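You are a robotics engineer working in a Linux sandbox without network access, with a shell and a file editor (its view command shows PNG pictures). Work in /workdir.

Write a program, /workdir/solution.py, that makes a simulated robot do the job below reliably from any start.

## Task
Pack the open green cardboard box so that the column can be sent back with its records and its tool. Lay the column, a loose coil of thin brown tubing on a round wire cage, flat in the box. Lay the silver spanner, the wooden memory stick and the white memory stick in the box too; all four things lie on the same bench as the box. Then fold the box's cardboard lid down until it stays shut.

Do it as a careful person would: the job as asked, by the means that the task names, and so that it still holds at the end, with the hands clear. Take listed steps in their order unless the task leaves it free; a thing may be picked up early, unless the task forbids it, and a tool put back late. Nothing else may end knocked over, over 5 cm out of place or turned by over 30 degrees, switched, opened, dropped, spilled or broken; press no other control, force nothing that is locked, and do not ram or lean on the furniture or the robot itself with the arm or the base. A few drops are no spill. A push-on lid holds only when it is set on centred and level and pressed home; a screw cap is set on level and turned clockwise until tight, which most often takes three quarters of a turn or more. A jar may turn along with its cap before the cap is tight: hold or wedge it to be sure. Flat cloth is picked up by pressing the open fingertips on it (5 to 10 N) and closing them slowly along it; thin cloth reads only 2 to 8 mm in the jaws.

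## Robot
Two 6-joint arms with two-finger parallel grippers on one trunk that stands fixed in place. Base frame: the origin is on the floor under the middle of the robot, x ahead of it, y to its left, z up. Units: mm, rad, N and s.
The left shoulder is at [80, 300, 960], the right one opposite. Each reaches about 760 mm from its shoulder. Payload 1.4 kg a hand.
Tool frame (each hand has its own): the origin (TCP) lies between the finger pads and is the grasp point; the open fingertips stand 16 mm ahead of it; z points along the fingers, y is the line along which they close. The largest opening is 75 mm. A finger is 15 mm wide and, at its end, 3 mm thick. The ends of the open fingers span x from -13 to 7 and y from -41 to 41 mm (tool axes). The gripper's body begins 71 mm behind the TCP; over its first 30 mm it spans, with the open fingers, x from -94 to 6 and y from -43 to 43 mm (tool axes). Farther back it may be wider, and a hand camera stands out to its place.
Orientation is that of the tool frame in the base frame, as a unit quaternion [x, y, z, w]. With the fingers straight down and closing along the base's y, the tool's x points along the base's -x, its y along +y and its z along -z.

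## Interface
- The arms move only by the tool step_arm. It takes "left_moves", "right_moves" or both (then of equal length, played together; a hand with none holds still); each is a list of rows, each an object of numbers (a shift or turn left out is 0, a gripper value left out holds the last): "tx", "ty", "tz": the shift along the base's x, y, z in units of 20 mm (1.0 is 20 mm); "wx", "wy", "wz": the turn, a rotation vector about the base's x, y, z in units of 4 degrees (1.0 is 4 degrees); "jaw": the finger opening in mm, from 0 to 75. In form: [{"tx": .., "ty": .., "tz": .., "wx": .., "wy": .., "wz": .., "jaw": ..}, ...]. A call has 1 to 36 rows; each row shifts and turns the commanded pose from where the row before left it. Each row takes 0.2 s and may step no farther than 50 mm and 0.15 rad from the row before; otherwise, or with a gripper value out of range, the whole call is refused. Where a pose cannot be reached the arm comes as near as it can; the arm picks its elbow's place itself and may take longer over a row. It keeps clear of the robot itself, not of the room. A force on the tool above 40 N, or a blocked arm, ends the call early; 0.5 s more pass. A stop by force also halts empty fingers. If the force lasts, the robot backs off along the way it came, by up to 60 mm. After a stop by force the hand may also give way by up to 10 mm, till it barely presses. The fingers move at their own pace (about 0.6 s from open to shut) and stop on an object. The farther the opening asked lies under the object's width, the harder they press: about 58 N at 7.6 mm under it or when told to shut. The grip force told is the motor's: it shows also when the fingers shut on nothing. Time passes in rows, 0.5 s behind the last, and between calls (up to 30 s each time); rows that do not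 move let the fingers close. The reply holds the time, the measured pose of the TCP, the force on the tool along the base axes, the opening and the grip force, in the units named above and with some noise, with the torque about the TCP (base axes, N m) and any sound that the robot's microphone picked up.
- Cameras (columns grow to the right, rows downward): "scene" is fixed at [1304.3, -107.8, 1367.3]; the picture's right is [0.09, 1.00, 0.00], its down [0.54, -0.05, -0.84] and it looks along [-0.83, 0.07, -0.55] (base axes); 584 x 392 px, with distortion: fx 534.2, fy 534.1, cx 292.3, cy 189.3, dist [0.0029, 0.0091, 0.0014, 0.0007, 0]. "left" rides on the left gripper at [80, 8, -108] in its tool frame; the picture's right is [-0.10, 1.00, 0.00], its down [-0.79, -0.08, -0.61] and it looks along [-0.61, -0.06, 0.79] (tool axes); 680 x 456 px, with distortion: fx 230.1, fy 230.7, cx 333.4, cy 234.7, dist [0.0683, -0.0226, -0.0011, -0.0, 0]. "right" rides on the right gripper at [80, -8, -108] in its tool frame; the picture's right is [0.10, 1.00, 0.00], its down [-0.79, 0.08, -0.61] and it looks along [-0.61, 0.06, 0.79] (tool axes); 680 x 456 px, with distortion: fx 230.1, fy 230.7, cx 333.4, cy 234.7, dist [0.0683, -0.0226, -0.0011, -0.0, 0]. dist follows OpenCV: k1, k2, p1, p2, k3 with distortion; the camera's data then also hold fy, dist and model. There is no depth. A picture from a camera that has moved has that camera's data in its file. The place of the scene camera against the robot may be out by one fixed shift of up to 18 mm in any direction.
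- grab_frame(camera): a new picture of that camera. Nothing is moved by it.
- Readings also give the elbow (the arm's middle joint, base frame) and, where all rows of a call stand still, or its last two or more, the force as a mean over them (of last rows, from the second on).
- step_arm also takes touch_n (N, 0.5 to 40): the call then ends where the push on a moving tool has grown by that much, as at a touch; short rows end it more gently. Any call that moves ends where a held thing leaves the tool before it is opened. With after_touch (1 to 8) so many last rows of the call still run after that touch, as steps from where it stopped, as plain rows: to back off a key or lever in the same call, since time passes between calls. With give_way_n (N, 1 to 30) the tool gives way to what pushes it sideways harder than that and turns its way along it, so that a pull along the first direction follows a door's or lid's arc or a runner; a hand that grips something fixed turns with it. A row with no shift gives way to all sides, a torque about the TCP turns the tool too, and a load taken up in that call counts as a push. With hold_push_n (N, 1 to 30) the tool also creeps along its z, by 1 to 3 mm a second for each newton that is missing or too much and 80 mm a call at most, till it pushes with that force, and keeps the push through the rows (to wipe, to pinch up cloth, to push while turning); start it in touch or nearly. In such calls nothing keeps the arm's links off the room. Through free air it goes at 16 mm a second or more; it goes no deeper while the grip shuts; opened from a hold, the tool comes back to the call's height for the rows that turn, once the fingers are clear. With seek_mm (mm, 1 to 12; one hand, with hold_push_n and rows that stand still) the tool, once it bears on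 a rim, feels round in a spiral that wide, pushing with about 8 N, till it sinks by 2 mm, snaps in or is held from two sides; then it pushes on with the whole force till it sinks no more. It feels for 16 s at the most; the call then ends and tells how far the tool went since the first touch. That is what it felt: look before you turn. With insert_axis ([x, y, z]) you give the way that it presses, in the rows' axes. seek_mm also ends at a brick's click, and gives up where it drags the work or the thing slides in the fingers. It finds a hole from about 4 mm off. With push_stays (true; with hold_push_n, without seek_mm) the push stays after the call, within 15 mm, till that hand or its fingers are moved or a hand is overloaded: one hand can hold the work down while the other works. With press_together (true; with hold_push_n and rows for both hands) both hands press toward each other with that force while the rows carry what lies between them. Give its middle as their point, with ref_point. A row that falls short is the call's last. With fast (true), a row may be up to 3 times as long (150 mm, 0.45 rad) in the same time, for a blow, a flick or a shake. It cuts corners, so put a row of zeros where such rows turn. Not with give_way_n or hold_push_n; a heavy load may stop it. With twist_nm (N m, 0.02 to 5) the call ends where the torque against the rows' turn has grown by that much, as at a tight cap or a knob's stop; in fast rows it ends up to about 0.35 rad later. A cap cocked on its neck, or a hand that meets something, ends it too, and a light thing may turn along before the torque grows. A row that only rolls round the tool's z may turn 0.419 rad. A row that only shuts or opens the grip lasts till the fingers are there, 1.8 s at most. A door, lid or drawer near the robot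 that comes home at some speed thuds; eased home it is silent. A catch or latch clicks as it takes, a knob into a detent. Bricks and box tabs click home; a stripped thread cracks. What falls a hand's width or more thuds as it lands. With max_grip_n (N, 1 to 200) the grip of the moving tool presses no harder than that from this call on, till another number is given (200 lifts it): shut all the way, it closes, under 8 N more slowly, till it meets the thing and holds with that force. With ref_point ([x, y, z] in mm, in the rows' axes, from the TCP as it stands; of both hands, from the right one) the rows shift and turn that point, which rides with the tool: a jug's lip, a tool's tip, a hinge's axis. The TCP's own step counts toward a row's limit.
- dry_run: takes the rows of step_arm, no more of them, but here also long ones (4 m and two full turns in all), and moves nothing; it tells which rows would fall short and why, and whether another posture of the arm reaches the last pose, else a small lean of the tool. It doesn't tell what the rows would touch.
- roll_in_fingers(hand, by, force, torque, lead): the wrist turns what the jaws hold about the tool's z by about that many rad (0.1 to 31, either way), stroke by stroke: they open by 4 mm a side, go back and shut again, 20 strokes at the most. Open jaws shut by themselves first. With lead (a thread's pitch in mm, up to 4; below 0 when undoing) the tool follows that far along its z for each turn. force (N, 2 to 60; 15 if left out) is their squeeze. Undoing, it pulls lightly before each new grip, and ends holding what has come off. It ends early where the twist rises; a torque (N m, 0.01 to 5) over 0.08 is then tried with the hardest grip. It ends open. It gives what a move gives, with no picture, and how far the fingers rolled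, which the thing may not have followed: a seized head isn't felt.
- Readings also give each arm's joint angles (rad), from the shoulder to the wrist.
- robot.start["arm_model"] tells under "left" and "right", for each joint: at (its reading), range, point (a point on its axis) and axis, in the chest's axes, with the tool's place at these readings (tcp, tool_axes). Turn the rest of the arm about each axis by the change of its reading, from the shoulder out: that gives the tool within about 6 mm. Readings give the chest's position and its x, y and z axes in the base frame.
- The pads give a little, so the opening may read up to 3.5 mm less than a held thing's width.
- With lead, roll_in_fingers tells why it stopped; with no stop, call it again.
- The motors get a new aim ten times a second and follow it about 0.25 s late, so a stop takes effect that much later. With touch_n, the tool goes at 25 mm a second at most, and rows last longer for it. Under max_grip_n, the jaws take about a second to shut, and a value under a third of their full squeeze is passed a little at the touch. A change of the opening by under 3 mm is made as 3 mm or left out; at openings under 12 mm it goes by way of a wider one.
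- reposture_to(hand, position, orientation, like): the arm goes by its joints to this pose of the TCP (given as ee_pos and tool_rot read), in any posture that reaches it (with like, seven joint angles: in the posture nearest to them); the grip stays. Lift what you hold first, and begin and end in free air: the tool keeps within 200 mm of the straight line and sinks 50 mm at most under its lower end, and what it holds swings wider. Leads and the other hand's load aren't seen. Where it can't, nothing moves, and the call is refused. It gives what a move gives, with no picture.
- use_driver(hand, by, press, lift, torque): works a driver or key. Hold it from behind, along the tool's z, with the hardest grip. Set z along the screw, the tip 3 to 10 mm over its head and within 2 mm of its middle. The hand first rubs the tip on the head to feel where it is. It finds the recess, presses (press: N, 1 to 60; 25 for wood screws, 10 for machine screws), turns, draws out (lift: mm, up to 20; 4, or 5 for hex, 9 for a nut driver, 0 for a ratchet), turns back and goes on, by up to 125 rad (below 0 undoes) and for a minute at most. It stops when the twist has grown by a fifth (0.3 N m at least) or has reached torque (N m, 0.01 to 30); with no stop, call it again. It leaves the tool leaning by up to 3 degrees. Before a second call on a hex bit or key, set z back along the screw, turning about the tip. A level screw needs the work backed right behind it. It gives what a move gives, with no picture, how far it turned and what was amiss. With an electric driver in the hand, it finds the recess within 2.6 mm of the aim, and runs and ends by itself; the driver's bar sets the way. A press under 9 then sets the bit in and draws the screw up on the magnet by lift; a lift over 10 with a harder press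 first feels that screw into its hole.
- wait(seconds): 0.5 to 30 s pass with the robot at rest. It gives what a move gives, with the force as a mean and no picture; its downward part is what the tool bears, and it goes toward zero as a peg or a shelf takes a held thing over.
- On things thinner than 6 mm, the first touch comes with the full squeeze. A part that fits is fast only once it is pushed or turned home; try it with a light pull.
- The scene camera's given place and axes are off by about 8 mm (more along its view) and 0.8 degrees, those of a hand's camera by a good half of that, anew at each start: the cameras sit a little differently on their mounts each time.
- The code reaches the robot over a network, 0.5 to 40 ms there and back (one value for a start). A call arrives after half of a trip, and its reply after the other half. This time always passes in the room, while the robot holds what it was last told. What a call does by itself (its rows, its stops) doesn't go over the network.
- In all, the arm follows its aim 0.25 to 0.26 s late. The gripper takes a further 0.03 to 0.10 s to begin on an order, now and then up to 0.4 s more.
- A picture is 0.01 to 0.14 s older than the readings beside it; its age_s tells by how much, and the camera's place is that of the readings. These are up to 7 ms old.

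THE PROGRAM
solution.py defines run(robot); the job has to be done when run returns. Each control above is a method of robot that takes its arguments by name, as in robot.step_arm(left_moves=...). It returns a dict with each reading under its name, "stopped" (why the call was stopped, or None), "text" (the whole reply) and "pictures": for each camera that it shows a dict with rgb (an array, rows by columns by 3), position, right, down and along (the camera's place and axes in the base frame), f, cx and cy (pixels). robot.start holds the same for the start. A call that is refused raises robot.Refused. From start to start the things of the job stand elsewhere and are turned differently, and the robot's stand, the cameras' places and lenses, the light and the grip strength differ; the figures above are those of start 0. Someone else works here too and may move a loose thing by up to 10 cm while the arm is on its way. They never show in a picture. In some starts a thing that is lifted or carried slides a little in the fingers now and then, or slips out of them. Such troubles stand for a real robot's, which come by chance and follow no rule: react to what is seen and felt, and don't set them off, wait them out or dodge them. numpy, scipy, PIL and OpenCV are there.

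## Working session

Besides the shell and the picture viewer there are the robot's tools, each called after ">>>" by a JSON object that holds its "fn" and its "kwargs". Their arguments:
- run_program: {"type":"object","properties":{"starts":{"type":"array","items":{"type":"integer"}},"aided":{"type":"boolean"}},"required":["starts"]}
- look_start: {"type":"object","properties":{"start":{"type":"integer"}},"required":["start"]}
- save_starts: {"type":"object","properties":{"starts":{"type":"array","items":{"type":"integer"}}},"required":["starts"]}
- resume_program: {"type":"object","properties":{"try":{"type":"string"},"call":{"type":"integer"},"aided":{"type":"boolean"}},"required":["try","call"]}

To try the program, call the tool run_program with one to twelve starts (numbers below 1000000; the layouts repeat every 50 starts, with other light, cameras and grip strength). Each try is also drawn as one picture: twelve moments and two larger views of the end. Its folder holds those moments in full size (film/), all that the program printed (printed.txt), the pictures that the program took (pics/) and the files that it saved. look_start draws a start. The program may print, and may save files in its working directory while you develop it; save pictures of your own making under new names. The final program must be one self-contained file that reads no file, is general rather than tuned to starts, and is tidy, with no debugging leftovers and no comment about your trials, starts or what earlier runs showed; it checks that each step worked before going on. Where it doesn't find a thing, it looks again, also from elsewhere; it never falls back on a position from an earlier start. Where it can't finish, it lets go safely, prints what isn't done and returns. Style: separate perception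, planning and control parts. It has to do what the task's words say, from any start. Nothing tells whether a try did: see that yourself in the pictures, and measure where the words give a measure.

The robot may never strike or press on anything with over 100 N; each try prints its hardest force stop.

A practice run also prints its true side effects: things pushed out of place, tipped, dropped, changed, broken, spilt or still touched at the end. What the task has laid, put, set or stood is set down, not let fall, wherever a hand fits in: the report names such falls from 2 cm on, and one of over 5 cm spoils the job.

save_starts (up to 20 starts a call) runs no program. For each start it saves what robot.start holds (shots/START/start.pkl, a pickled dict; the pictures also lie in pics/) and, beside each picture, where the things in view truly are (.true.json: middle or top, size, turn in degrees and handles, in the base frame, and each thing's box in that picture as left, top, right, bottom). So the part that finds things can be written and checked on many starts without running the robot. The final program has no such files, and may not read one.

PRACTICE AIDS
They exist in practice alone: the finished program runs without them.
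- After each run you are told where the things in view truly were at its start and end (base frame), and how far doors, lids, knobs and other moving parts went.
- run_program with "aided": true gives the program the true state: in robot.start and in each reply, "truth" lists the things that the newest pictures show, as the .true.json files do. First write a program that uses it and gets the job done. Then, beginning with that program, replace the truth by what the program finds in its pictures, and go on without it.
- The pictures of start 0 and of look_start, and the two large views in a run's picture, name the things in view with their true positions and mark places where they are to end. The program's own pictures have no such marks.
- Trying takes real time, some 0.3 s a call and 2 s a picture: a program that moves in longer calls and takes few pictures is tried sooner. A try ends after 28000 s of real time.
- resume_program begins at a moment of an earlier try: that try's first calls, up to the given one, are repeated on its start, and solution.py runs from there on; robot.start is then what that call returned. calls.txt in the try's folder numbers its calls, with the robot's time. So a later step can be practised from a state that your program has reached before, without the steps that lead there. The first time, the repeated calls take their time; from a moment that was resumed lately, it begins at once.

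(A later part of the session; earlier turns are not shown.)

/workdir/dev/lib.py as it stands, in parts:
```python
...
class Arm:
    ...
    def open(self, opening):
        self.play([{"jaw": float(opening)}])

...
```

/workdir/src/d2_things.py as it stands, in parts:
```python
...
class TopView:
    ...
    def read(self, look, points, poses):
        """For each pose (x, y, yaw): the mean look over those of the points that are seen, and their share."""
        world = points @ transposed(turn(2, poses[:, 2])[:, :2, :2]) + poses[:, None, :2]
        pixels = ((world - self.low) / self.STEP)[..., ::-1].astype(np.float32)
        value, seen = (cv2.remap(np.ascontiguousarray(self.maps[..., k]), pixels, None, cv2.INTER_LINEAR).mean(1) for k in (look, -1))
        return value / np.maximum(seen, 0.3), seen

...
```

```bash
cd /workdir; cat src/h_lid.py src/i_stage.py src/j_look.py src/k_control.py
```

```text
# ======================================================================================
# Planning: how to handle the lid
# ======================================================================================

LID_WIDE, LID_LET_GO = 98 * DEG, 6 * DEG
LID_APPROACH = 50.0
ACROSS_LID = np.array([[0, 0, 1], [1, 0, 0], [0, 1, 0]], float)     # the tool closes along the lid's normal


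def lid_pose(box, choice):
    """Choices (place round the edge, inset, spin, flip, tilt, twist) as tool poses with the lid between the fingers."""
    place, inset, spin, flip, tilt, twist = np.moveaxis(choice, -1, 0)
    x = np.clip(place * 3, -1, 1) * (BOX_HALF[0] - inset)
    y = LID_LENGTH - inset - np.maximum(np.abs(place) * 3 - 1, 0) * 75
    origin, lid = box.lid_frame()
    rot = lid @ turn(2, spin) @ ACROSS_LID @ turn(2, np.pi * (flip < 0)) @ turn(0, tilt) @ turn(2, twist)
    return np.stack([x, y, 0 * x], -1) @ lid.T + origin - 4 * rot[..., 2], rot


def backed_off(pose, by=LID_APPROACH):
    return pose[0] - by * pose[1][..., 2], pose[1]


def lid_gaps(kinematics, world, q, jaw):
    """The fingers' least gap to the lid, the fingers' to all else, and that of the rest of the arm."""
    count = 2 * len(FINGER_BALLS)
    centres, radii = arm_balls(kinematics, q, hand_balls(jaw))
    to_lid = lid_distance(world.box, centres) - radii
    to_rest = np.minimum(world_gaps(world, centres, radii, lid=False), centres[..., 2] - BENCH_Z - radii)
    return to_lid[:, :count].min(1), to_rest[:, :count].min(1), np.minimum(to_lid, to_rest)[:, count:].min(1)


def steps_cost(kinematics, steps, cost, budget=90):
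    """Adds the worst cost over steps (world, pose, opening, gap wanted between fingers and lid, and all else)."""
    solved = [kinematics.solve(*pose) for _, pose, *_ in steps]
    q, room = (np.array(part) for part in zip(*solved))
    cost = cost + shortfall(room.min(0), 0.25) + 40 * np.maximum(np.abs(np.diff(q, axis=0)).max((0, 2)) - 0.6, 0)
    worth = cost < budget
    worst = np.zeros(worth.sum())
    for (world, _, jaw, lid_gap, other_gap), angles in zip(steps, q):
        to_lid, to_rest, arm = lid_gaps(kinematics, world, angles[worth], np.broadcast_to(jaw, cost.shape)[worth])
        here = shortfall(to_rest, other_gap) + shortfall(arm, 25)
        worst = np.maximum(worst, here + (shortfall(to_lid, lid_gap) if lid_gap else 0))
    cost[worth] += worst
    cost[~worth] += 200
    return cost


def lid_inset(local):
    """How far inside the lid's side edges and free edge points in its frame are."""
    return np.minimum(BOX_HALF[0] - np.abs(local[..., 0]), LID_LENGTH - local[..., 1])


def swing_steps(box, angle, choice, count):
    """Choices (flip, then place, inset, spin, tilt, twist, opening at the start and at the end) as (box, pose, opening)."""
    steps = []
    for share in np.linspace(0, 1, count):
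        now = choice[..., 1:7] + share * (choice[..., 7:] - choice[..., 1:7])
        there = replace(box, lid=box.lid + share * (angle - box.lid))
        steps.append((there, lid_pose(there, np.concatenate([now[..., :3], choice[..., :1], now[..., 3:5]], -1)), now[..., 5]))
    return steps


def plan_swing(kinematics, world, angle, rng):
    """How the open fingers, one on either side of the lid, can lead it down; and the cost of that."""
    def cost(choice):
        folds = swing_steps(world.box, angle, choice, 6)
        hold = np.inf
        for box, (p, rot), jaw in folds:
            origin, lid = box.lid_frame()
            for side in (0.5, -0.5):
                tip = p + 12 * rot[..., 2] + side * jaw[:, None] * rot[..., 1]
                hold = np.minimum(hold, lid_inset((tip - origin) @ lid))
        steps = [(replace(world, box=box), pose, jaw, 5, 5) for box, pose, jaw in folds]
        first, last = steps[0], steps[-1]
        steps = [(first[0], backed_off(first[1]), first[2], 8, 10), *steps,
                 (last[0], backed_off(last[1]), last[2], 5, 5)]
        ends = [(backed_off(pose, LID_APPROACH - FINGER_TIP)[0] - box.lid_frame()[0]) @ box.lid_frame()[1] for box, pose, _ in (folds[0], folds[-1])]
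        out = -np.maximum(*map(lid_inset, ends))
        wander = np.abs(choice[:, 1] - choice[:, 7])
        return steps_cost(kinematics, steps, shortfall(hold, 18) + shortfall(out, 5) + 30 * wander ** 2 + choice[:, 6] / 30 + choice[:, 12] / 10)

    low, high = [-1, 10, -4, -0.9, -0.9, 14], [1, 35, 1, 0.9, 0.9, WIDE_OPEN]
    low, high = np.r_[-1, low, low], np.r_[1, high, high]
    samples = rng.uniform(low, high, (20000, 13))
    samples[:, 7] = np.clip(samples[:, 1] + rng.normal(size=len(samples)) * 0.1, -1, 1)
    for spin, place in ((3, 1), (9, 7)):
        samples[:, spin] = -np.pi / 2 * (1 + np.clip(samples[:, place] * 3, -1, 1)) + rng.normal(size=len(samples)) * 0.6
    samples[:, [4, 5, 10, 11]] *= rng.random((len(samples), 1))
    return refine(cost, np.clip(samples, low, high), low, high, rng, rounds=22, shrink=0.88)


# ======================================================================================
# Planning: where the box has to stand, and how to slide it there
# ======================================================================================

SLIDE_OPENING = 56.0
FIRM_STAND = 105.0                      # how far behind the bench's edge the box's centre is to stay
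WORK_DEPTH = 385.0                      # behind so deep a strip of the bench stands other equipment
HAND_ROOM = 50.0                        # what a hand needs between a thing and the box
HANDY_X = 500.0                         # here the arms reach best into the box
TURNS = np.array([0, 20, -20, 35, -35, 55, -55, 75, -75, 100, -100]) * DEG


def between(first, last, share):
    return Box(*(a + share * (b - a) for a, b in zip(astuple(first), astuple(last))))


def wall_pose(box, choice):
    """Choices (wall, place along it, flip, pitch) as tool poses with the top of a wall between the fingers."""
    wall, place, flip, pitch = np.moveaxis(choice, -1, 0)
    wall, half = np.round(wall), BOX_HALF - CARD / 2
    x, y = np.where(wall, wall, place) * half[0], np.where(wall, place, -1) * half[1]
    heading = box.yaw + np.pi / 2 * wall + np.pi * (flip < 0)
    return box.world(np.stack([x, y, 0 * x + RIM_Z - 10], -1)), tool_rotation(heading, pitch)


def plan_slide(kinematics, world, goal, rng):
    """A grip on a wall or on the lid (a pose in the box's frame) by which the hand can slide the box to the goal; and its cost."""
    boxes = [between(world.box, replace(goal, lid=world.box.lid), share) for share in np.linspace(0, 1, 4)]

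    def best(pose_of, low, high):
        def cost(choice):
            steps = [(World(box, []), pose_of(box, choice), SLIDE_OPENING, 20, 20) for box in boxes]
            return steps_cost(kinematics, steps, (steps[0][1][0][:, 2] - RIM_Z + 10) / 25)

        choice, least = refine(cost, rng.uniform(low, high, (1500, len(low))), low, high, rng, rounds=6)
        return chained(inverted(world.box.frame), pose_of(world.box, choice)), least

    return min(best(wall_pose, [-1.49, -0.85, -1, -25 * DEG], [1.49, 0.85, 1, 65 * DEG]),
               best(lid_pose, [-1, 18, -np.pi, -1, 0, 0], [1, 18, np.pi, 1, 0, 0]), key=lambda pair: pair[1])


def plan_legs(arms, world, goal, rng, halvings=2):
    """Slides (hand, grip, place) that bring the box to the goal, and their cost; a hard one is split in two."""
    plans = {hand: plan_slide(kinematics, world, goal, rng) for hand, kinematics in arms.items()}
    hand = min(plans, key=lambda each: plans[each][1])
    legs, cost = [(hand, plans[hand][0], goal)], plans[hand][1]
    if cost > 10 and halvings and abs(goal.yaw - world.box.yaw) > 25 * DEG:
        midway = between(world.box, replace(goal, lid=world.box.lid), 0.5)
        first, first_cost = plan_legs(arms, world, midway, rng, halvings - 1)
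        second, second_cost = plan_legs(arms, replace(world, box=midway), goal, rng, halvings - 1)
        if first_cost + second_cost + 5 < cost:
            return first + second, first_cost + second_cost + 5
    return legs, cost


def free_place(world, wanted, kind):
    """The place nearest to the wanted one to which the box can slide freely, leaving room to take a thing; or None."""
    edge = np.linspace(-1, 1, 13)
    rim = np.vstack([corners(edge, (-1, 1), [0]), corners((-1, 1), edge, [0])]) * [*BOX_HALF, 1] + (BENCH_Z + 3) * UP
    shares = np.linspace(0, 1, 15)
    shifts = corners(np.arange(-150, 61, 10), np.arange(-120, 121, 10), [0])
    swept = np.array([between(world.box, wanted, share).world(rim) for share in shares])
    swept = swept + shifts[:, None, None] * shares[:, None, None]
    blocked = swept[..., 0].max((1, 2)) > max(world.front + WORK_DEPTH, swept[0, 0, :, 0].max() + 3)
    blocked |= wanted.x + shifts[:, 0] < min(world.front + FIRM_STAND, world.box.x)
    for thing in world.things:
        if not world.box.holds(thing.centre):
            gaps = thing_distance(thing, swept).min(2)
            blocked |= gaps.min(1) < min(16, gaps[0, 0] - 3)
            blocked |= gaps[:, -1] < (HAND_ROOM if thing.kind is kind else min(HAND_ROOM, gaps[0, 0]))
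    free = shifts[~blocked]
    if not len(free):
        return None
    x, y, _ = free[np.argmin(np.linalg.norm(free, axis=1))]
    return replace(wanted, x=wanted.x + x, y=wanted.y + y)


def stands(world, kind):
    """Ways in which the box could stand, each with the effort of getting it so and back; the least first."""
    box, home, side = world.box, world.home, np.sign(world.thing(kind).centre[1])
    places = [(box, 0)]
    for x, y in ((box.x - 20, box.y), (max(HANDY_X, world.front + FIRM_STAND), 40 * side)):
        for place in filter(None, (free_place(world, Box(x, y, box.yaw + angle, box.lid), kind) for angle in TURNS)):
            turns, shift = abs(place.yaw - box.yaw), np.hypot(place.x - box.x, place.y - box.y)
            if turns > 0 or shift > 25:
                places.append((place, 6 + (turns + abs(place.yaw - home.yaw) - abs(box.yaw - home.yaw)) / (25 * DEG) + shift / 60))
    wide = [(replace(place, lid=LID_WIDE), effort + 4) for place, effort in places if box.lid < LID_WIDE - 8 * DEG]
    return sorted(places + wide, key=lambda pair: pair[1])


def slide_cost(arms, world, goal, rng):
    if astuple(goal)[:3] == astuple(world.box)[:3]:
        return 0
    return plan_legs(arms, replace(world, box=replace(world.box, lid=goal.lid)), goal, rng)[1]


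@dataclass
class Stage:
    box: Box
    hand: str
    slot: tuple
    cost: float


def plan_stage(arms, world, kind, slots, rng):
    """The best stand of the box, hand and slot for laying a thing; slots maps each to a cost that it brings later."""
    alone = replace(world.without(kind), box=replace(world.box, x=world.box.x + 2000))
    reach = {hand: best_grasps(kinematics, alone, world.thing(kind), rng)[1] for hand, kinematics in arms.items()}
    hands = [hand for hand in arms if reach[hand] < min(reach.values()) + 8]
    best = Stage(world.box, hands[0], next(iter(slots)), np.inf)
    for box, effort in stands(world, kind):
        for hand in hands:
            for slot, later in slots.items():
                if effort + later + reach[hand] + 5 < best.cost:
                    cost = effort + later + plan_transfer(arms[hand], world.with_box(box), kind, rng, slot).cost
                    if cost < best.cost:
                        stage = Stage(box, hand, slot, cost + 0.5 * slide_cost(arms, world, box, rng))
                        best = min(best, stage, key=lambda each: each.cost)
    return best


def column_slots(arms, world, rng):
    """Both ends of the box as slots for the column, each with the cost of laying the spanner beside it."""
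    slots, spanner = dict.fromkeys(((-1, -0.5), (0.5, 1)), 0), world.thing(SPANNER)
    if spanner is not None and not world.box.holds(spanner.centre):
        for slot in slots:
            centre = world.box.world(np.array([np.mean(slot) * (BOX_HALF[0] - CAGE_OUTER), 0, FLOOR_Z + CAGE_HEIGHT / 2]))
            later = replace(world, things=[*world.without(COLUMN).things, Thing(COLUMN, centre)])
            slots[slot] = plan_stage(arms, later, SPANNER, {None: 0}, rng).cost
    return {slot: cost - min(slots.values()) for slot, cost in slots.items()}


# ======================================================================================
# Planning: where to look from
# ======================================================================================

def plan_look(body, mount, points, distance, steepness, near, earlier, rng):
    """Angles from which the hand's camera has points in plain view, from about a distance and steeply enough.

    They are like the near angles and unlike the earlier ones."""
    kin = body.kinematics

    def cost(q):
        tool = kin.forward(q)
        eye, axes = chained(tool, mount)
        local = (points - eye[:, None]) @ axes
        x, y = np.moveaxis(np.arctan2(local[..., :2], local[..., 2:]), -1, 0)
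        total = 150 * np.mean(np.maximum(np.abs(x) - 0.8, 0) ** 2 + np.maximum(np.abs(y + 0.3) - 0.35, 0) ** 2, 1)
        total += (4 * np.linalg.norm(local.mean(1), axis=1) / distance - 4) ** 2 + sweep(q - near) / 150
        total += 60 * np.maximum(steepness - np.arcsin(unit(eye - points.mean(0))[:, 2]), 0) ** 2 + shortfall(-tool[1][:, 2, 2], 0.4)
        total += 20 * np.mean(np.any([rays_hit(solid, eye[:, None], points, 1) for solid in card_solids(body.world.box)], 0), 1)
        total += sum(10 * np.exp(-np.sum((q - other) ** 2, 1) / 0.6) for other in earlier)
        worth = total <= np.percentile(total, 30)
        total[worth] += 3 * shortfall(body.clearance(q[worth]), 50)
        return total + 100 * ~worth

    low, high = kin.low + 0.2, kin.high - 0.2
    low[0], high[0] = -1.3, 1.3
    samples = np.vstack([rng.uniform(low, high, (5000, 6)), np.clip(near + rng.normal(size=(1000, 6)) * 0.3, low, high)])
    return refine(cost, samples, low, high, rng, rounds=10)[0]


# ======================================================================================
# Control
# ======================================================================================

TRAIL = np.array([0.15, 0.8, 0.45, 0.33, 0.3, 0.3]) * DEG       # how far a moving joint trails its aim
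ROW_KEYS, ROW_UNITS = ("tx", "ty", "tz", "wx", "wy", "wz"), np.repeat([20.0, 4 * DEG], 3)
ROW_LIMITS, CALL_ROWS = (48.0, 0.145), 36
SLOW, FAST = 6.0, 28.0                                          # mm a row
HELD_UP = 24.0                                                  # so far off its path, the hand has met something


class Setback(Exception):
    """A step did not work; it may at another try."""


class Link:
    """The robot and its latest reading."""

    def __init__(self, robot):
        self.robot, self.reading = robot, robot.start

    def picture(self, camera):
        return self.robot.grab_frame(camera=camera)["pictures"][camera]

    def step(self, hand, rows, **options):
        """Plays rows; gives the reason why they were stopped, or None."""
        try:
            self.reading = self.robot.step_arm(**{hand + "_moves": rows}, **options)
        except self.robot.Refused as refusal:
            raise Setback(f"a move was refused: {refusal}") from refusal
        return self.reading["stopped"]


class Arm:
    """Moves one arm along paths of true joint angles, and makes up for the lag of its soft joints."""

    def __init__(self, hand, link, calibration):
        self.hand, self.link, self.calibration = hand, link, calibration
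        self.nominal = calibration.nominal[hand]
        self.start_anew()

    def start_anew(self):
        self.aim = read_pose(self.link.reading, self.hand)      # the pose that the robot has been told
        self.wanted = self.read_angles                          # the read angles that this is meant to bring
        self.way, self.bias = np.zeros(6), np.zeros(6)          # each joint's last direction, and its lasting error

    @property
    def read_angles(self):
        return self.nominal.inverse(*read_pose(self.link.reading, self.hand))[0]

    @property
    def angles(self):
        return self.read_angles + self.calibration.offsets(self.hand)

    @property
    def kinematics(self):
        return self.calibration.kinematics(self.hand)

    @property
    def pose(self):
        return self.kinematics.forward(self.angles)

    @property
    def goal(self):
        return self.wanted + self.calibration.offsets(self.hand)

    @property
    def goal_pose(self):
        return self.kinematics.forward(self.goal)

    @property
    def jaw(self):
        return self.link.reading[self.hand + "_gripper_width"]

    @property
    def miss(self):
        """From where the TCP should be to where it is."""
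        return self.nominal.forward(self.read_angles)[0] - self.nominal.forward(self.wanted)[0]

    def play(self, rows, **options):
        stopped = self.link.step(self.hand, rows, **options)
        if stopped:
            self.start_anew()
            raise Setback(f"the {self.hand} arm was {stopped}")

    def send(self, path, jaws=None):
        """Plays a row for each of the path's points; a row that would be too long is split."""
        rows, aim, way, wanted = [], self.aim, self.way, self.wanted
        for k, q in enumerate(path - self.calibration.offsets(self.hand)):
            way, wanted = np.clip(way + (q - wanted) / TRAIL, -1, 1), q
            lead = np.clip(q + way * TRAIL + self.bias, self.nominal.low + 0.01, self.nominal.high - 0.01)
            p, rot = self.nominal.forward(lead)
            step = np.array([p - aim[0], log_rot(rot @ aim[1].T)])
            parts = int(np.max(np.linalg.norm(step, axis=1) / ROW_LIMITS)) + 1
            row = dict(zip(ROW_KEYS, (step.ravel() / ROW_UNITS / parts).tolist()))
            rows += [row if jaws is None else dict(row, jaw=float(np.clip(jaws[k], 0, WIDE_OPEN)))] * parts
            aim = p, rot
        for first in range(0, len(rows), CALL_ROWS):
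            self.play(rows[first:first + CALL_ROWS])
        self.aim, self.way, self.wanted = aim, way, wanted

    def correct(self):
        self.bias = np.clip(self.bias + 0.6 * (self.wanted - self.read_angles), -2 * DEG, 2 * DEG)

    def follow(self, path, pace, jaws=None, correcting=True):
        """Follows a path at a pace given for each point; the slower it goes, the more often it is corrected."""
        path = np.vstack([self.goal, path])
        pace = np.broadcast_to(pace, len(path) - 1)
        p, rot = self.kinematics.forward(path)
        turns = np.linalg.norm(log_rot(rot[1:] @ transposed(rot[:-1])), axis=1)
        time = np.r_[0, np.cumsum(np.maximum(np.linalg.norm(np.diff(p, axis=0), axis=1) / pace, turns / np.minimum(pace / 160, 0.1)) + 1e-6)]
        at = np.linspace(0, time[-1], int(time[-1]) + 2)[1:]
        points = np.column_stack([np.interp(at, time, joint) for joint in path.T])
        calls = np.cumsum(1 / np.interp(np.interp(at, time[1:], pace), (SLOW, 14, 22), (3, 5, 34))).astype(int)
        for call in np.unique(calls):
            self.send(points[calls == call], None if jaws is None else np.interp(at[calls == call], time[1:], jaws))
            if correcting and np.linalg.norm(self.miss) > HELD_UP:
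                self.wanted, self.bias = self.read_angles, 0.5 * self.bias
                raise Setback(f"the {self.hand} arm is held up")
            if correcting:
                self.correct()

    def glide(self, pose, pace=SLOW, correcting=True):
        """Moves the TCP along a straight line."""
        p, rot = self.goal_pose
        shares = np.linspace(0, 1, 21)[1:, None]
        path, room = self.kinematics.solve(p + shares * (pose[0] - p), exp_rot(shares * log_rot(pose[1] @ rot.T)) @ rot)
        if room.min() < -0.03:
            raise Setback(f"a place is out of the {self.hand} arm's reach")
        self.follow(path, pace, correcting=correcting)

    def settle(self, within=2.0):
        for _ in range(4):
            if np.linalg.norm(self.miss) > within:
                self.send(self.goal[None])
                self.correct()

    def touch_down(self, pose, beyond):
        """Comes to a pose at which the hand or its load meets the ground, and leans on that a little."""
        self.glide((pose[0] + 7 * way_out(pose[1]), pose[1]))
        self.settle()
        self.glide(pose, 4, correcting=False)
        self.glide((pose[0] - beyond * UP, pose[1]), 4, correcting=False)

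    def open(self, opening):
        self.play([{"jaw": float(opening)}])

    def grip(self, force):
        self.play([{"jaw": 0.0}], max_grip_n=force)
```

```bash
cd /workdir; cat > /tmp/e7.py <<'EOF'
import sys
sys.path.insert(0,'/workdir/dev'); from ed import *
f='m_job'
import os
print(open('/workdir/dev/ed.py').read())
EOF
python /tmp/e7.py; cat dev/logs.py dev/redo.py dev/feas6.py; cat src/c_view.py
```

```text
import re
def sub(path, old, new, count=1):
    s = open('/workdir/src/' + path).read()
    assert s.count(old) >= 1, (path, old)
    assert count == 0 or s.count(old) == count, (path, old, s.count(old))
    open('/workdir/src/' + path, 'w').write(s.replace(old, new))
def between(path, start, end, new):
    s = open('/workdir/src/' + path).read()
    i = s.index(start); j = s.index(end, i + 1) if end else len(s)
    open('/workdir/src/' + path, 'w').write(s[:i] + new + s[j:])

from lib import *
import pickle,glob,sys
NAMES = {COLUMN: 'capillary column', SPANNER: '10 mm spanner', WOODEN_STICK: 'wooden memory stick', WHITE_STICK: 'white memory stick'}
BYNAME={k.name:k for k in KINDS}
def tbox(th):
    l, b = th.get('column box lid'), th.get('column box')
    return Box(b['centre'][0], b['centre'][1], b['yaw'] * DEG, l['now'] * DEG)
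def tt(th,kind):
    t = th.get(NAMES[kind])
    return t and Thing(kind, np.array(t['centre'], float), (t['yaw'] + (0 if 'spanner' in t['name'] else 90)) * DEG)
class Run:
    def __init__(s,name):
        s.dir='/workdir/runs/'+name;s.log,s.start=pickle.load(open(s.dir+'/log.pkl','rb'))
    def rgb(s,n): return cv2.imdecode(s.log[n-1][1]['rgb'],1)
    def view(s,n,after=True):
        cam,pic,reading,th,mean,cov,loads,things=s.log[n-1]
        if after and n<len(s.log): mean,cov=s.log[n][4:6]
        E=Eyes(s.start);E.calibration.mean,E.calibration.cov=mean.copy(),cov.copy();E.mount_known=set(HANDS);E.box_known=True
        for c,p,*_ in s.log[:n]:
            if c==cam and ('white' not in p):
                p['white']=bench_colour(dict(p,rgb=cv2.imdecode(p['rgb'],1)))
            if c==cam and p['white'] is not None: E.whites[cam]=p['white']
        L={h:Load(BYNAME[k],hold,None,None,None).balls for h,(k,hold) in loads.items()}
        s.E,s.th,s.things=E,th,{BYNAME[k]:Thing(BYNAME[k],*v) for k,v in things.items()}
        return E.view(cam,dict(pic,rgb=s.rgb(n)),reading,L)
def sheet(ims,cols,path,scale=1):
    h=max(i.shape[0] for i in ims);w=max(i.shape[1] for i in ims)
    ims=[np.pad(i,((0,h-i.shape[0]),(0,w-i.shape[1]),(0,0))) for i in ims]
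    ims+=[0*ims[0]]*(-len(ims)%cols)
    im=np.vstack([np.hstack(ims[k:k+cols]) for k in range(0,len(ims),cols)])
    cv2.imwrite(path,cv2.resize(im,None,fx=scale,fy=scale,interpolation=cv2.INTER_AREA)[...,::-1])
if __name__=='__main__':
    r=Run(sys.argv[1]);ims=[]
    for n in sys.argv[2:]:
        im=r.rgb(int(n)).copy();cv2.putText(im,n,(5,20),0,.7,(255,255,0),2);ims.append(im)
    sheet(ims,2 if len(ims)<=4 else 3,'/workdir/view/s.png',1 if len(ims)<=4 else .75)
# re-run single-view detections of logged runs
from logs import *
import re,lib
np.set_printoptions(precision=0,suppress=True,linewidth=200)
for k in KINDS: lib.TEMPLATES[k]=replace(TEMPLATES[k],threshold=-9)
for name in sys.argv[1:]:
    r=Run(name);t=open(r.dir+'/trace.txt').read();o=name+': '
    for n,k,sc in re.findall(r"p(\d+)\]    spot (.*?) \['[lr]'\] ([\d.]+)",t):
        n=int(n);kind=BYNAME[k];v=r.view(n);th=tt(r.th,kind);tb=tbox(r.th);b=r.E.box
        c=b.world(tb.local(th.centre));known=[x for kk,x in r.things.items() if kk is not kind]
        f,s=find_thing(kind,[v],b,around(c,40+kind.size[0]/2),known,np.random.default_rng(0))
        s2=find_thing(kind,[v],b,around(c,200),known+[Thing(kind,c,th.yaw)],np.random.default_rng(0))[1]
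        o+=f"{k[:4]}{'B' if tb.holds(th.centre) else ''} {n} {sc}>{s:.2f}({s2:.2f}) e{np.linalg.norm((f.centre-c)[:2]):.0f} a{wrap(f.yaw-th.yaw)/DEG:.0f} | "
    print(o)
from feas import *
from multiprocessing import Pool
np.set_printoptions(precision=1,suppress=True,linewidth=200)
def job(s):
    d=start(s);box,T=true_world(truth(s));K=kins(d);rng=np.random.default_rng(0);t=time.time();home=box
    out=f'{s:2d} {box.x:.0f},{box.y:4.0f},{box.yaw/DEG:4.0f}: '
    w=World(box,list(T.values()),pickle.load(open('front.pkl','rb'))[s],box)
    for k in KINDS:
        th=[x for x in w.things if x.kind is k][0]
        slots=column_slots(K,w,rng) if k is COLUMN else {None:0}
        st=plan_stage(K,w,th,slots,rng);b=st.box
        out+=' | '
        if b.lid!=w.box.lid: out+='W '
        if b.yaw!=w.box.yaw or b.x!=w.box.x: out+=f'[{b.x-home.x:.0f},{b.y-home.y:.0f},{(b.yaw-home.yaw)/DEG:.0f}] '
        if b.yaw!=w.box.yaw or b.x!=w.box.x: L,c=plan_legs(K,replace(w,box=replace(w.box,lid=b.lid)),b,rng);out+=f'{len(L)}:{c:.0f} '
        w=moved_world(w,b);w.things=[x for x in w.things if x.kind is not k]
        tr=plan_transfer(K[st.hand],w,th,rng,st.slot)
        hold=grasp_pose(th,tr.grasp)[1];_,(c,R),settle=lay_pose(w.box,k,hold,tr.lay)
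        def info(pose,jaw):
            q,room=K[st.hand].solve(*with_hover(*pose));cc,r=arm_balls(K[st.hand],q,hand_balls(jaw));g=w.gaps(cc,r).min(0)
            return f'room {room.min():.2f} gap {g.min():.0f}#{g.argmin()}'
        ex=''
        if tr.grasp_cost>8: ex+=f' (g {np.linalg.norm(th.centre[:2]-K[st.hand].base[:2]):.0f} pitch {tr.grasp[1]/DEG:.0f} roll {tr.grasp[2]/DEG:.0f} {info(grasp_pose(th,tr.grasp)[0],k.opening)})'
        if tr.lay_cost>9: ex+=f' (l settle {settle:.0f} tilt {tr.lay[3:]/DEG} at {tr.lay[:2]} {info(lay_pose(w.box,k,hold,tr.lay)[0],k.grip_width+14)})'
        w.things.append(Thing(k,c-settle*UP,tr.lay[2]))
        out+=f'{st.hand[0]} {tr.grasp_cost:.0f}+{tr.lay_cost:.0f}'+ex
    if b.x!=home.x or b.yaw!=home.yaw:
        L,c=plan_legs(K,w,replace(home,lid=b.lid),rng);out+=f' back {len(L)}:{c:.0f}'
    return out+f'  {time.time()-t:.0f}s'
with Pool(2) as p:
    for o in p.imap(job,[int(a) for a in sys.argv[1:]] or range(40)): print(o,flush=True)
# ======================================================================================
# Perception: pictures and the box
# ======================================================================================

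# Sections through a finger: (z, least x, thickness there, thickness at x = 6), in the tool frame.
FINGER_SECTIONS = ((16, -5, 3, 3), (0, -16, 5, 6), (-20, -30, 9, 13), (-40, -58, 14, 24), (-55, -92, 17, 33),
                   (-66, -92, 17, 33))


def corners(xs, ys, zs):
    return np.array([(x, y, z) for x in xs for y in ys for z in zs], float)


def hand_solids(jaw):
    """Convex pieces of the hand that its own camera sees, as corner points in the tool frame."""
    solids = [corners((-94, 4), (-44, 44), (-88, -62)), corners((-70, -15), (-30, 30), (-150, -80))]
    for side in (1, -1):
        rings = [np.array([(x0, 0, z), (6, 0, z), (6, thick, z), (x0, thin, z)]) for z, x0, thin, thick in FINGER_SECTIONS]
        solids += [(np.vstack(pair) + [0, jaw / 2, 0]) * [1, side, 1] for pair in zip(rings, rings[1:])]
    return solids


class Lens:
    def __init__(self, picture):
        self.focal = np.array([picture["f"], picture.get("fy", picture["f"])])
        self.centre = np.array([picture["cx"], picture["cy"]])
        self.dist = np.array(picture.get("dist", np.zeros(5)), float)
        self.size = np.array(picture["rgb"].shape[1::-1])

    def project(self, local):
        """Pixels of points in the camera's frame; those behind or far beside it land far outside."""
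        xy = local[..., :2] / np.maximum(local[..., 2:], 1e-3)
        x, y = np.moveaxis(xy, -1, 0)
        k1, k2, p1, p2, k3 = self.dist
        r2 = np.minimum(x * x + y * y, 3.6)
        bent = xy * (1 + r2 * (k1 + r2 * (k2 + r2 * k3)))[..., None]
        x, y = np.clip(x, -2, 2), np.clip(y, -2, 2)
        bent += np.stack([2 * p1 * x * y + p2 * (r2 + 2 * x * x), p1 * (r2 + 2 * y * y) + 2 * p2 * x * y], -1)
        return np.clip(bent * self.focal + self.centre, -5000, 5000)

    def sees(self, pixels, border=2):
        return np.all((pixels >= border) & (pixels < self.size - 1 - border), -1)


def sample(image, pixels):
    flat = pixels.reshape(-1, pixels.shape[-2], 2).astype(np.float32)
    values = cv2.remap(image, flat[..., 0], flat[..., 1], cv2.INTER_LINEAR, borderMode=cv2.BORDER_REPLICATE)
    return values.reshape(pixels.shape[:-1] + image.shape[2:])


def told_pose(picture):
    return np.array(picture["position"], float), np.array([picture[k] for k in ("right", "down", "along")]).T


def bench_colour(picture):
    """The colour of the bench in front of the robot, or None if the picture shows too little of it."""
    grid = np.array([(x, y, BENCH_Z) for x in range(440, 740, 6) for y in range(-520, 440, 6)])
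    lens = Lens(picture)
    position, axes = told_pose(picture)
    pixels = lens.project((grid - position) @ axes)
    columns, rows = pixels[lens.sees(pixels)].astype(int).T
    colours = picture["rgb"][rows, columns].astype(np.float32)
    bright = colours.sum(1)
    if len(colours) < 300:
        return None
    light = (bright > 0.7 * np.percentile(picture["rgb"].sum(2), 97)) & (colours.max(1) < 252)
    if light.sum() < 200:
        return None
    level = np.median(bright[light])
    return np.median(colours[light] / bright[light, None], 0).astype(np.float32) * level


class View:
    """A picture, with colours scaled so that the bench is 1, and what was read beside it."""

    def __init__(self, camera, picture, white, angles, jaws):
        self.camera, self.angles, self.jaws = camera, angles, jaws
        self.lens = Lens(picture)
        self.pose = self.told = told_pose(picture)
        self.colour = picture["rgb"].astype(np.float32) / white
        self.hidden = np.zeros(self.colour.shape[:2], np.uint8)
        red, green, blue = np.moveaxis(cv2.GaussianBlur(self.colour, (0, 0), 0.8), -1, 0)
        self.green = np.minimum(green - 0.7 * red - 0.3 * blue, 1.25 * green - blue) / (green + 0.08)

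    def local(self, points, pose=None):
        position, axes = pose or self.pose
        return (points - position) @ axes

    def project(self, points, pose=None):
        return self.lens.project(self.local(points, pose))

    def hide_balls(self, centres, radii):
        local = self.local(centres)
        for pixel, point, radius in zip(self.lens.project(local), local, radii):
            if point[2] > 1.5 * radius:
                size = radius * self.lens.focal[0] * np.linalg.norm(point) / point[2] ** 2
                cv2.circle(self.hidden, tuple(int(v) for v in pixel), int(size) + 2, 1, -1)

    def hide_solids(self, solids, rim):
        for solid in solids:
            hull = cv2.convexHull(self.project(solid).astype(np.int32))
            cv2.fillConvexPoly(self.hidden, hull, 1)
            cv2.polylines(self.hidden, [hull], True, 1, 2 * rim)


def box_solids(box):
    """The box's hull and its lid, each as (origin, rotation, low corner, high corner)."""
    return [(*box.frame, np.array([*-BOX_HALF, BENCH_Z]), np.array([*BOX_HALF, RIM_Z])),
            (*box.lid_frame(), np.array([-BOX_HALF[0], 0, -1.0]), np.array([BOX_HALF[0], LID_LENGTH, 1.0]))]


def rays_hit(solid, eye, points, reach=np.inf):
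    """Whether the rays from the eye through the points meet the solid, within reach times their length."""
    origin, rot, low, high = solid
    start, way = (eye - origin) @ rot, (points - eye) @ rot + 1e-9
    near, far = (low - start) / way, (high - start) / way
    enter, leave = np.minimum(near, far).max(-1), np.maximum(near, far).min(-1)
    return (enter < leave) & (leave > 0) & (enter < reach)


def outline(box, eye):
    """Points on the outline that box and lid show to an eye: (solid's index, point in its frame, edge's axis)."""
    solids, found = box_solids(box), [np.empty((0, 5))]
    for index, (origin, rot, low, high) in enumerate(solids):
        local_eye, bounds = (eye - origin) @ rot, np.array([low, high])
        facing = np.array([local_eye < low, local_eye > high])
        for axis in range(3):
            i, j = (axis + 1) % 3, (axis + 2) % 3
            for a, b in np.ndindex(2, 2):
                if facing[a, i] != facing[b, j] and high[axis] - low[axis] > 20:
                    steps = np.arange(low[axis] + 5, high[axis] - 3, 7.0)
                    rows = np.tile([0.0, 0, 0, index, axis], (len(steps), 1))
                    rows[:, axis], rows[:, i], rows[:, j] = steps, bounds[a, i], bounds[b, j]
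                    other, pad = solids[1 - index], -0.5 if index and box.lid < LID_NEARLY_SHUT else 3
                    padded = (*other[:2], other[2] - pad, other[3] + pad)
                    found.append(rows[~rays_hit(padded, eye, rows[:, :3] @ rot.T + origin)])
    rows = np.vstack(found)
    return rows[:, 3].astype(int), rows[:, :3], rows[:, 4].astype(int)


def on_solids(box, index, points):
    origins, rots = (np.array(part) for part in list(zip(*box_solids(box)))[:2])
    return rotate(rots[index], points) + origins[index]


@dataclass
class Edges:
    """Where points of the box's outline were seen in a picture."""
    index: np.ndarray
    points: np.ndarray
    pixels: np.ndarray
    normals: np.ndarray
    expected: int

    def misses(self, view, pose, box):
        return np.sum((view.project(on_solids(box, self.index, self.points), pose) - self.pixels) * self.normals, -1)


def strongest_peaks(profiles, merit, offsets):
    """For each profile the offset of its peak of highest merit, and whether it has one."""
    merit = merit * (profiles >= np.roll(profiles, 1, 1)) * (profiles > np.roll(profiles, -1, 1))
    rows, best = np.arange(len(merit)), np.argmax(merit, 1).clip(1, len(offsets) - 2)
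    before, at, after = (profiles[rows, best + k] for k in (-1, 0, 1))
    return offsets[best] + 0.25 * np.clip((before - after) / np.minimum(before - 2 * at + after, -1e-9), -1, 1), merit[rows, best] > 0


def find_edges(view, box, reach):
    """Searches across the expected outline, up to reach pixels, for the step from green to anything else."""
    index, points, axis = outline(box, view.pose[0])
    world = on_solids(box, index, points)
    pixels = view.project(world)
    keep = view.lens.sees(pixels, 4) & (view.local(world)[:, 2] > 25)
    keep[keep] = view.hidden[tuple(pixels[keep].astype(int).T[::-1])] == 0
    index, points, axis, world, pixels = (a[keep] for a in (index, points, axis, world, pixels))
    if not keep.any():
        return Edges(index, points, pixels, pixels, 0)
    along = unit(view.project(on_solids(box, index, points + np.eye(3)[axis])) - pixels)
    middles = np.array([(low + high) / 2 for _, _, low, high in box_solids(box)])[index]
    inward = view.project(on_solids(box, index, points + 0.02 * (middles - points))) - pixels
    normals = along[:, ::-1] * [1, -1]
    normals *= -np.sign(np.sum(normals * inward, -1, keepdims=True))

    offsets = np.arange(-reach - 4, reach + 4.1, 0.5)
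    line = pixels[:, None] + offsets[:, None] * normals[:, None]
    strip = line + np.array([-1.5, 0, 1.5])[:, None, None, None] * along[:, None]
    green, colour = sample(view.green, strip).mean(0), sample(view.colour, strip).mean(0)
    blind = ndimage.maximum_filter1d((sample(view.hidden, line) > 0) | ~view.lens.sees(line, 0), 13, axis=1)
    green = ndimage.uniform_filter1d(green, 3, axis=1)
    inner = np.roll(ndimage.maximum_filter1d(green, 5, axis=1), 4, 1)
    outer = np.roll(ndimage.uniform_filter1d(green, 5, axis=1), -6, 1)
    contrast = np.linalg.norm(ndimage.gaussian_filter1d(colour, 1.4, axis=1, order=1), axis=-1)
    good = (inner - outer > 0.04) & (inner > 0.04) & (outer < 0.05) & (contrast > 0.012) & ~blind & (np.abs(offsets) <= reach)
    merit = good * np.sqrt(contrast * np.abs(inner - outer)) * (2 + offsets / reach * (reach > 8))
    shift, hit = strongest_peaks(contrast, merit, offsets)
    return Edges(index[hit], points[hit], (pixels + shift[:, None] * normals)[hit], normals[hit], len(hit))


def guess_box(view, lids):
    """The few poses of the box whose silhouettes best cover the green in a picture, the best first."""
    green = cv2.morphologyEx((view.green > 0.055).astype(np.uint8), cv2.MORPH_OPEN, np.ones((2, 2), np.uint8))
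    green = ndimage.binary_fill_holes(cv2.morphologyEx(green, cv2.MORPH_CLOSE, np.ones((5, 5), np.uint8)))
    gain = np.where(green, 1, np.where(view.hidden, 0, -0.8)).astype(np.float32)
    gain = cv2.resize(gain, None, fx=0.25, fy=0.25, interpolation=cv2.INTER_AREA)

    def scores(box, shifts):
        solids = [corners(*zip(low, high)) @ rot.T + origin for origin, rot, low, high in box_solids(box)]
        for pair in np.round((view.project(np.array(solids) + shifts[:, None, None]) - 1.5) * 4).astype(np.int32):
            mask = np.zeros(gain.shape, np.uint8)
            for pixels in pair:
                cv2.fillConvexPoly(mask, cv2.convexHull(pixels), 1, shift=4)
            yield cv2.mean(gain, mask)[0] * cv2.countNonZero(mask)

    def best(box, shifts):
        found = list(scores(box, shifts))
        x, y, _ = shifts[np.argmax(found)]
        return max(found), replace(box, x=box.x + x, y=box.y + y)

    coarse = corners(np.arange(360, 800, 40), np.arange(-320, 360, 40), [0])
    fine = corners(*[np.arange(-24, 25, 8)] * 2, [0])
    found = [best(best(Box(0, 0, yaw * DEG, lid), coarse)[1], fine) for yaw in range(-180, 180, 8) for lid in lids]
    kept = []
    for _, box in sorted(found, key=lambda pair: -pair[0]):
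        if all(abs(wrap(box.yaw - other.yaw)) > 20 * DEG or box.lid != other.lid for other in kept):
            kept.append(box)
    return kept[:4]


# The finger's two edges that its camera sees against the room; y counts from the pad.
FINGER_OUTLINES = (((-49.7, 2.1, -37.9), (-28.4, 1.1, -11.3), (-17.7, 0.5, 1.7), (-5.4, 0.7, 16.2), (2, 1, 17.6)),
                   ((6.7, 3.1, 14), (6.3, 5.9, 0.4), (6.8, 7.7, -12.1), (7.6, 15, -31.9)))


def find_fingers(view, mount, reach):
    """Points of the fingers' outline, the pixels at which the dark ends there, their normals, and how many were sought."""
    pairs = np.array([pair for line in FINGER_OUTLINES for pair in zip(line, line[1:])]) + [0, view.jaws[view.camera] / 2, 0]
    pairs = np.repeat(np.vstack([pairs, pairs * [1, -1, 1]]), 4, axis=0)
    way = pairs[:, 1] - pairs[:, 0]
    points = pairs[:, 0] + way * np.resize([0.125, 0.375, 0.625, 0.875], len(way))[:, None]
    pixels = view.project(points, mount)
    normals = unit(view.project(points + unit(way), mount) - pixels)[:, ::-1] * [1, -1] * np.sign(points[:, 1:2])
    offsets = np.arange(-reach - 3, reach + 3.1, 0.5)
    grey = sample(view.colour.mean(2), pixels[:, None] + offsets[:, None] * normals[:, None])
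    slope = ndimage.gaussian_filter1d(grey, 1.4, axis=1, order=1)
    good = (np.roll(grey, 5, 1) < 0.35) & (np.roll(grey, -5, 1) > 0.45) & (np.abs(offsets) <= reach)
    shift, hit = strongest_peaks(slope, good * slope, offsets)
    return points[hit], (pixels + shift[:, None] * normals)[hit], normals[hit], len(hit)
```

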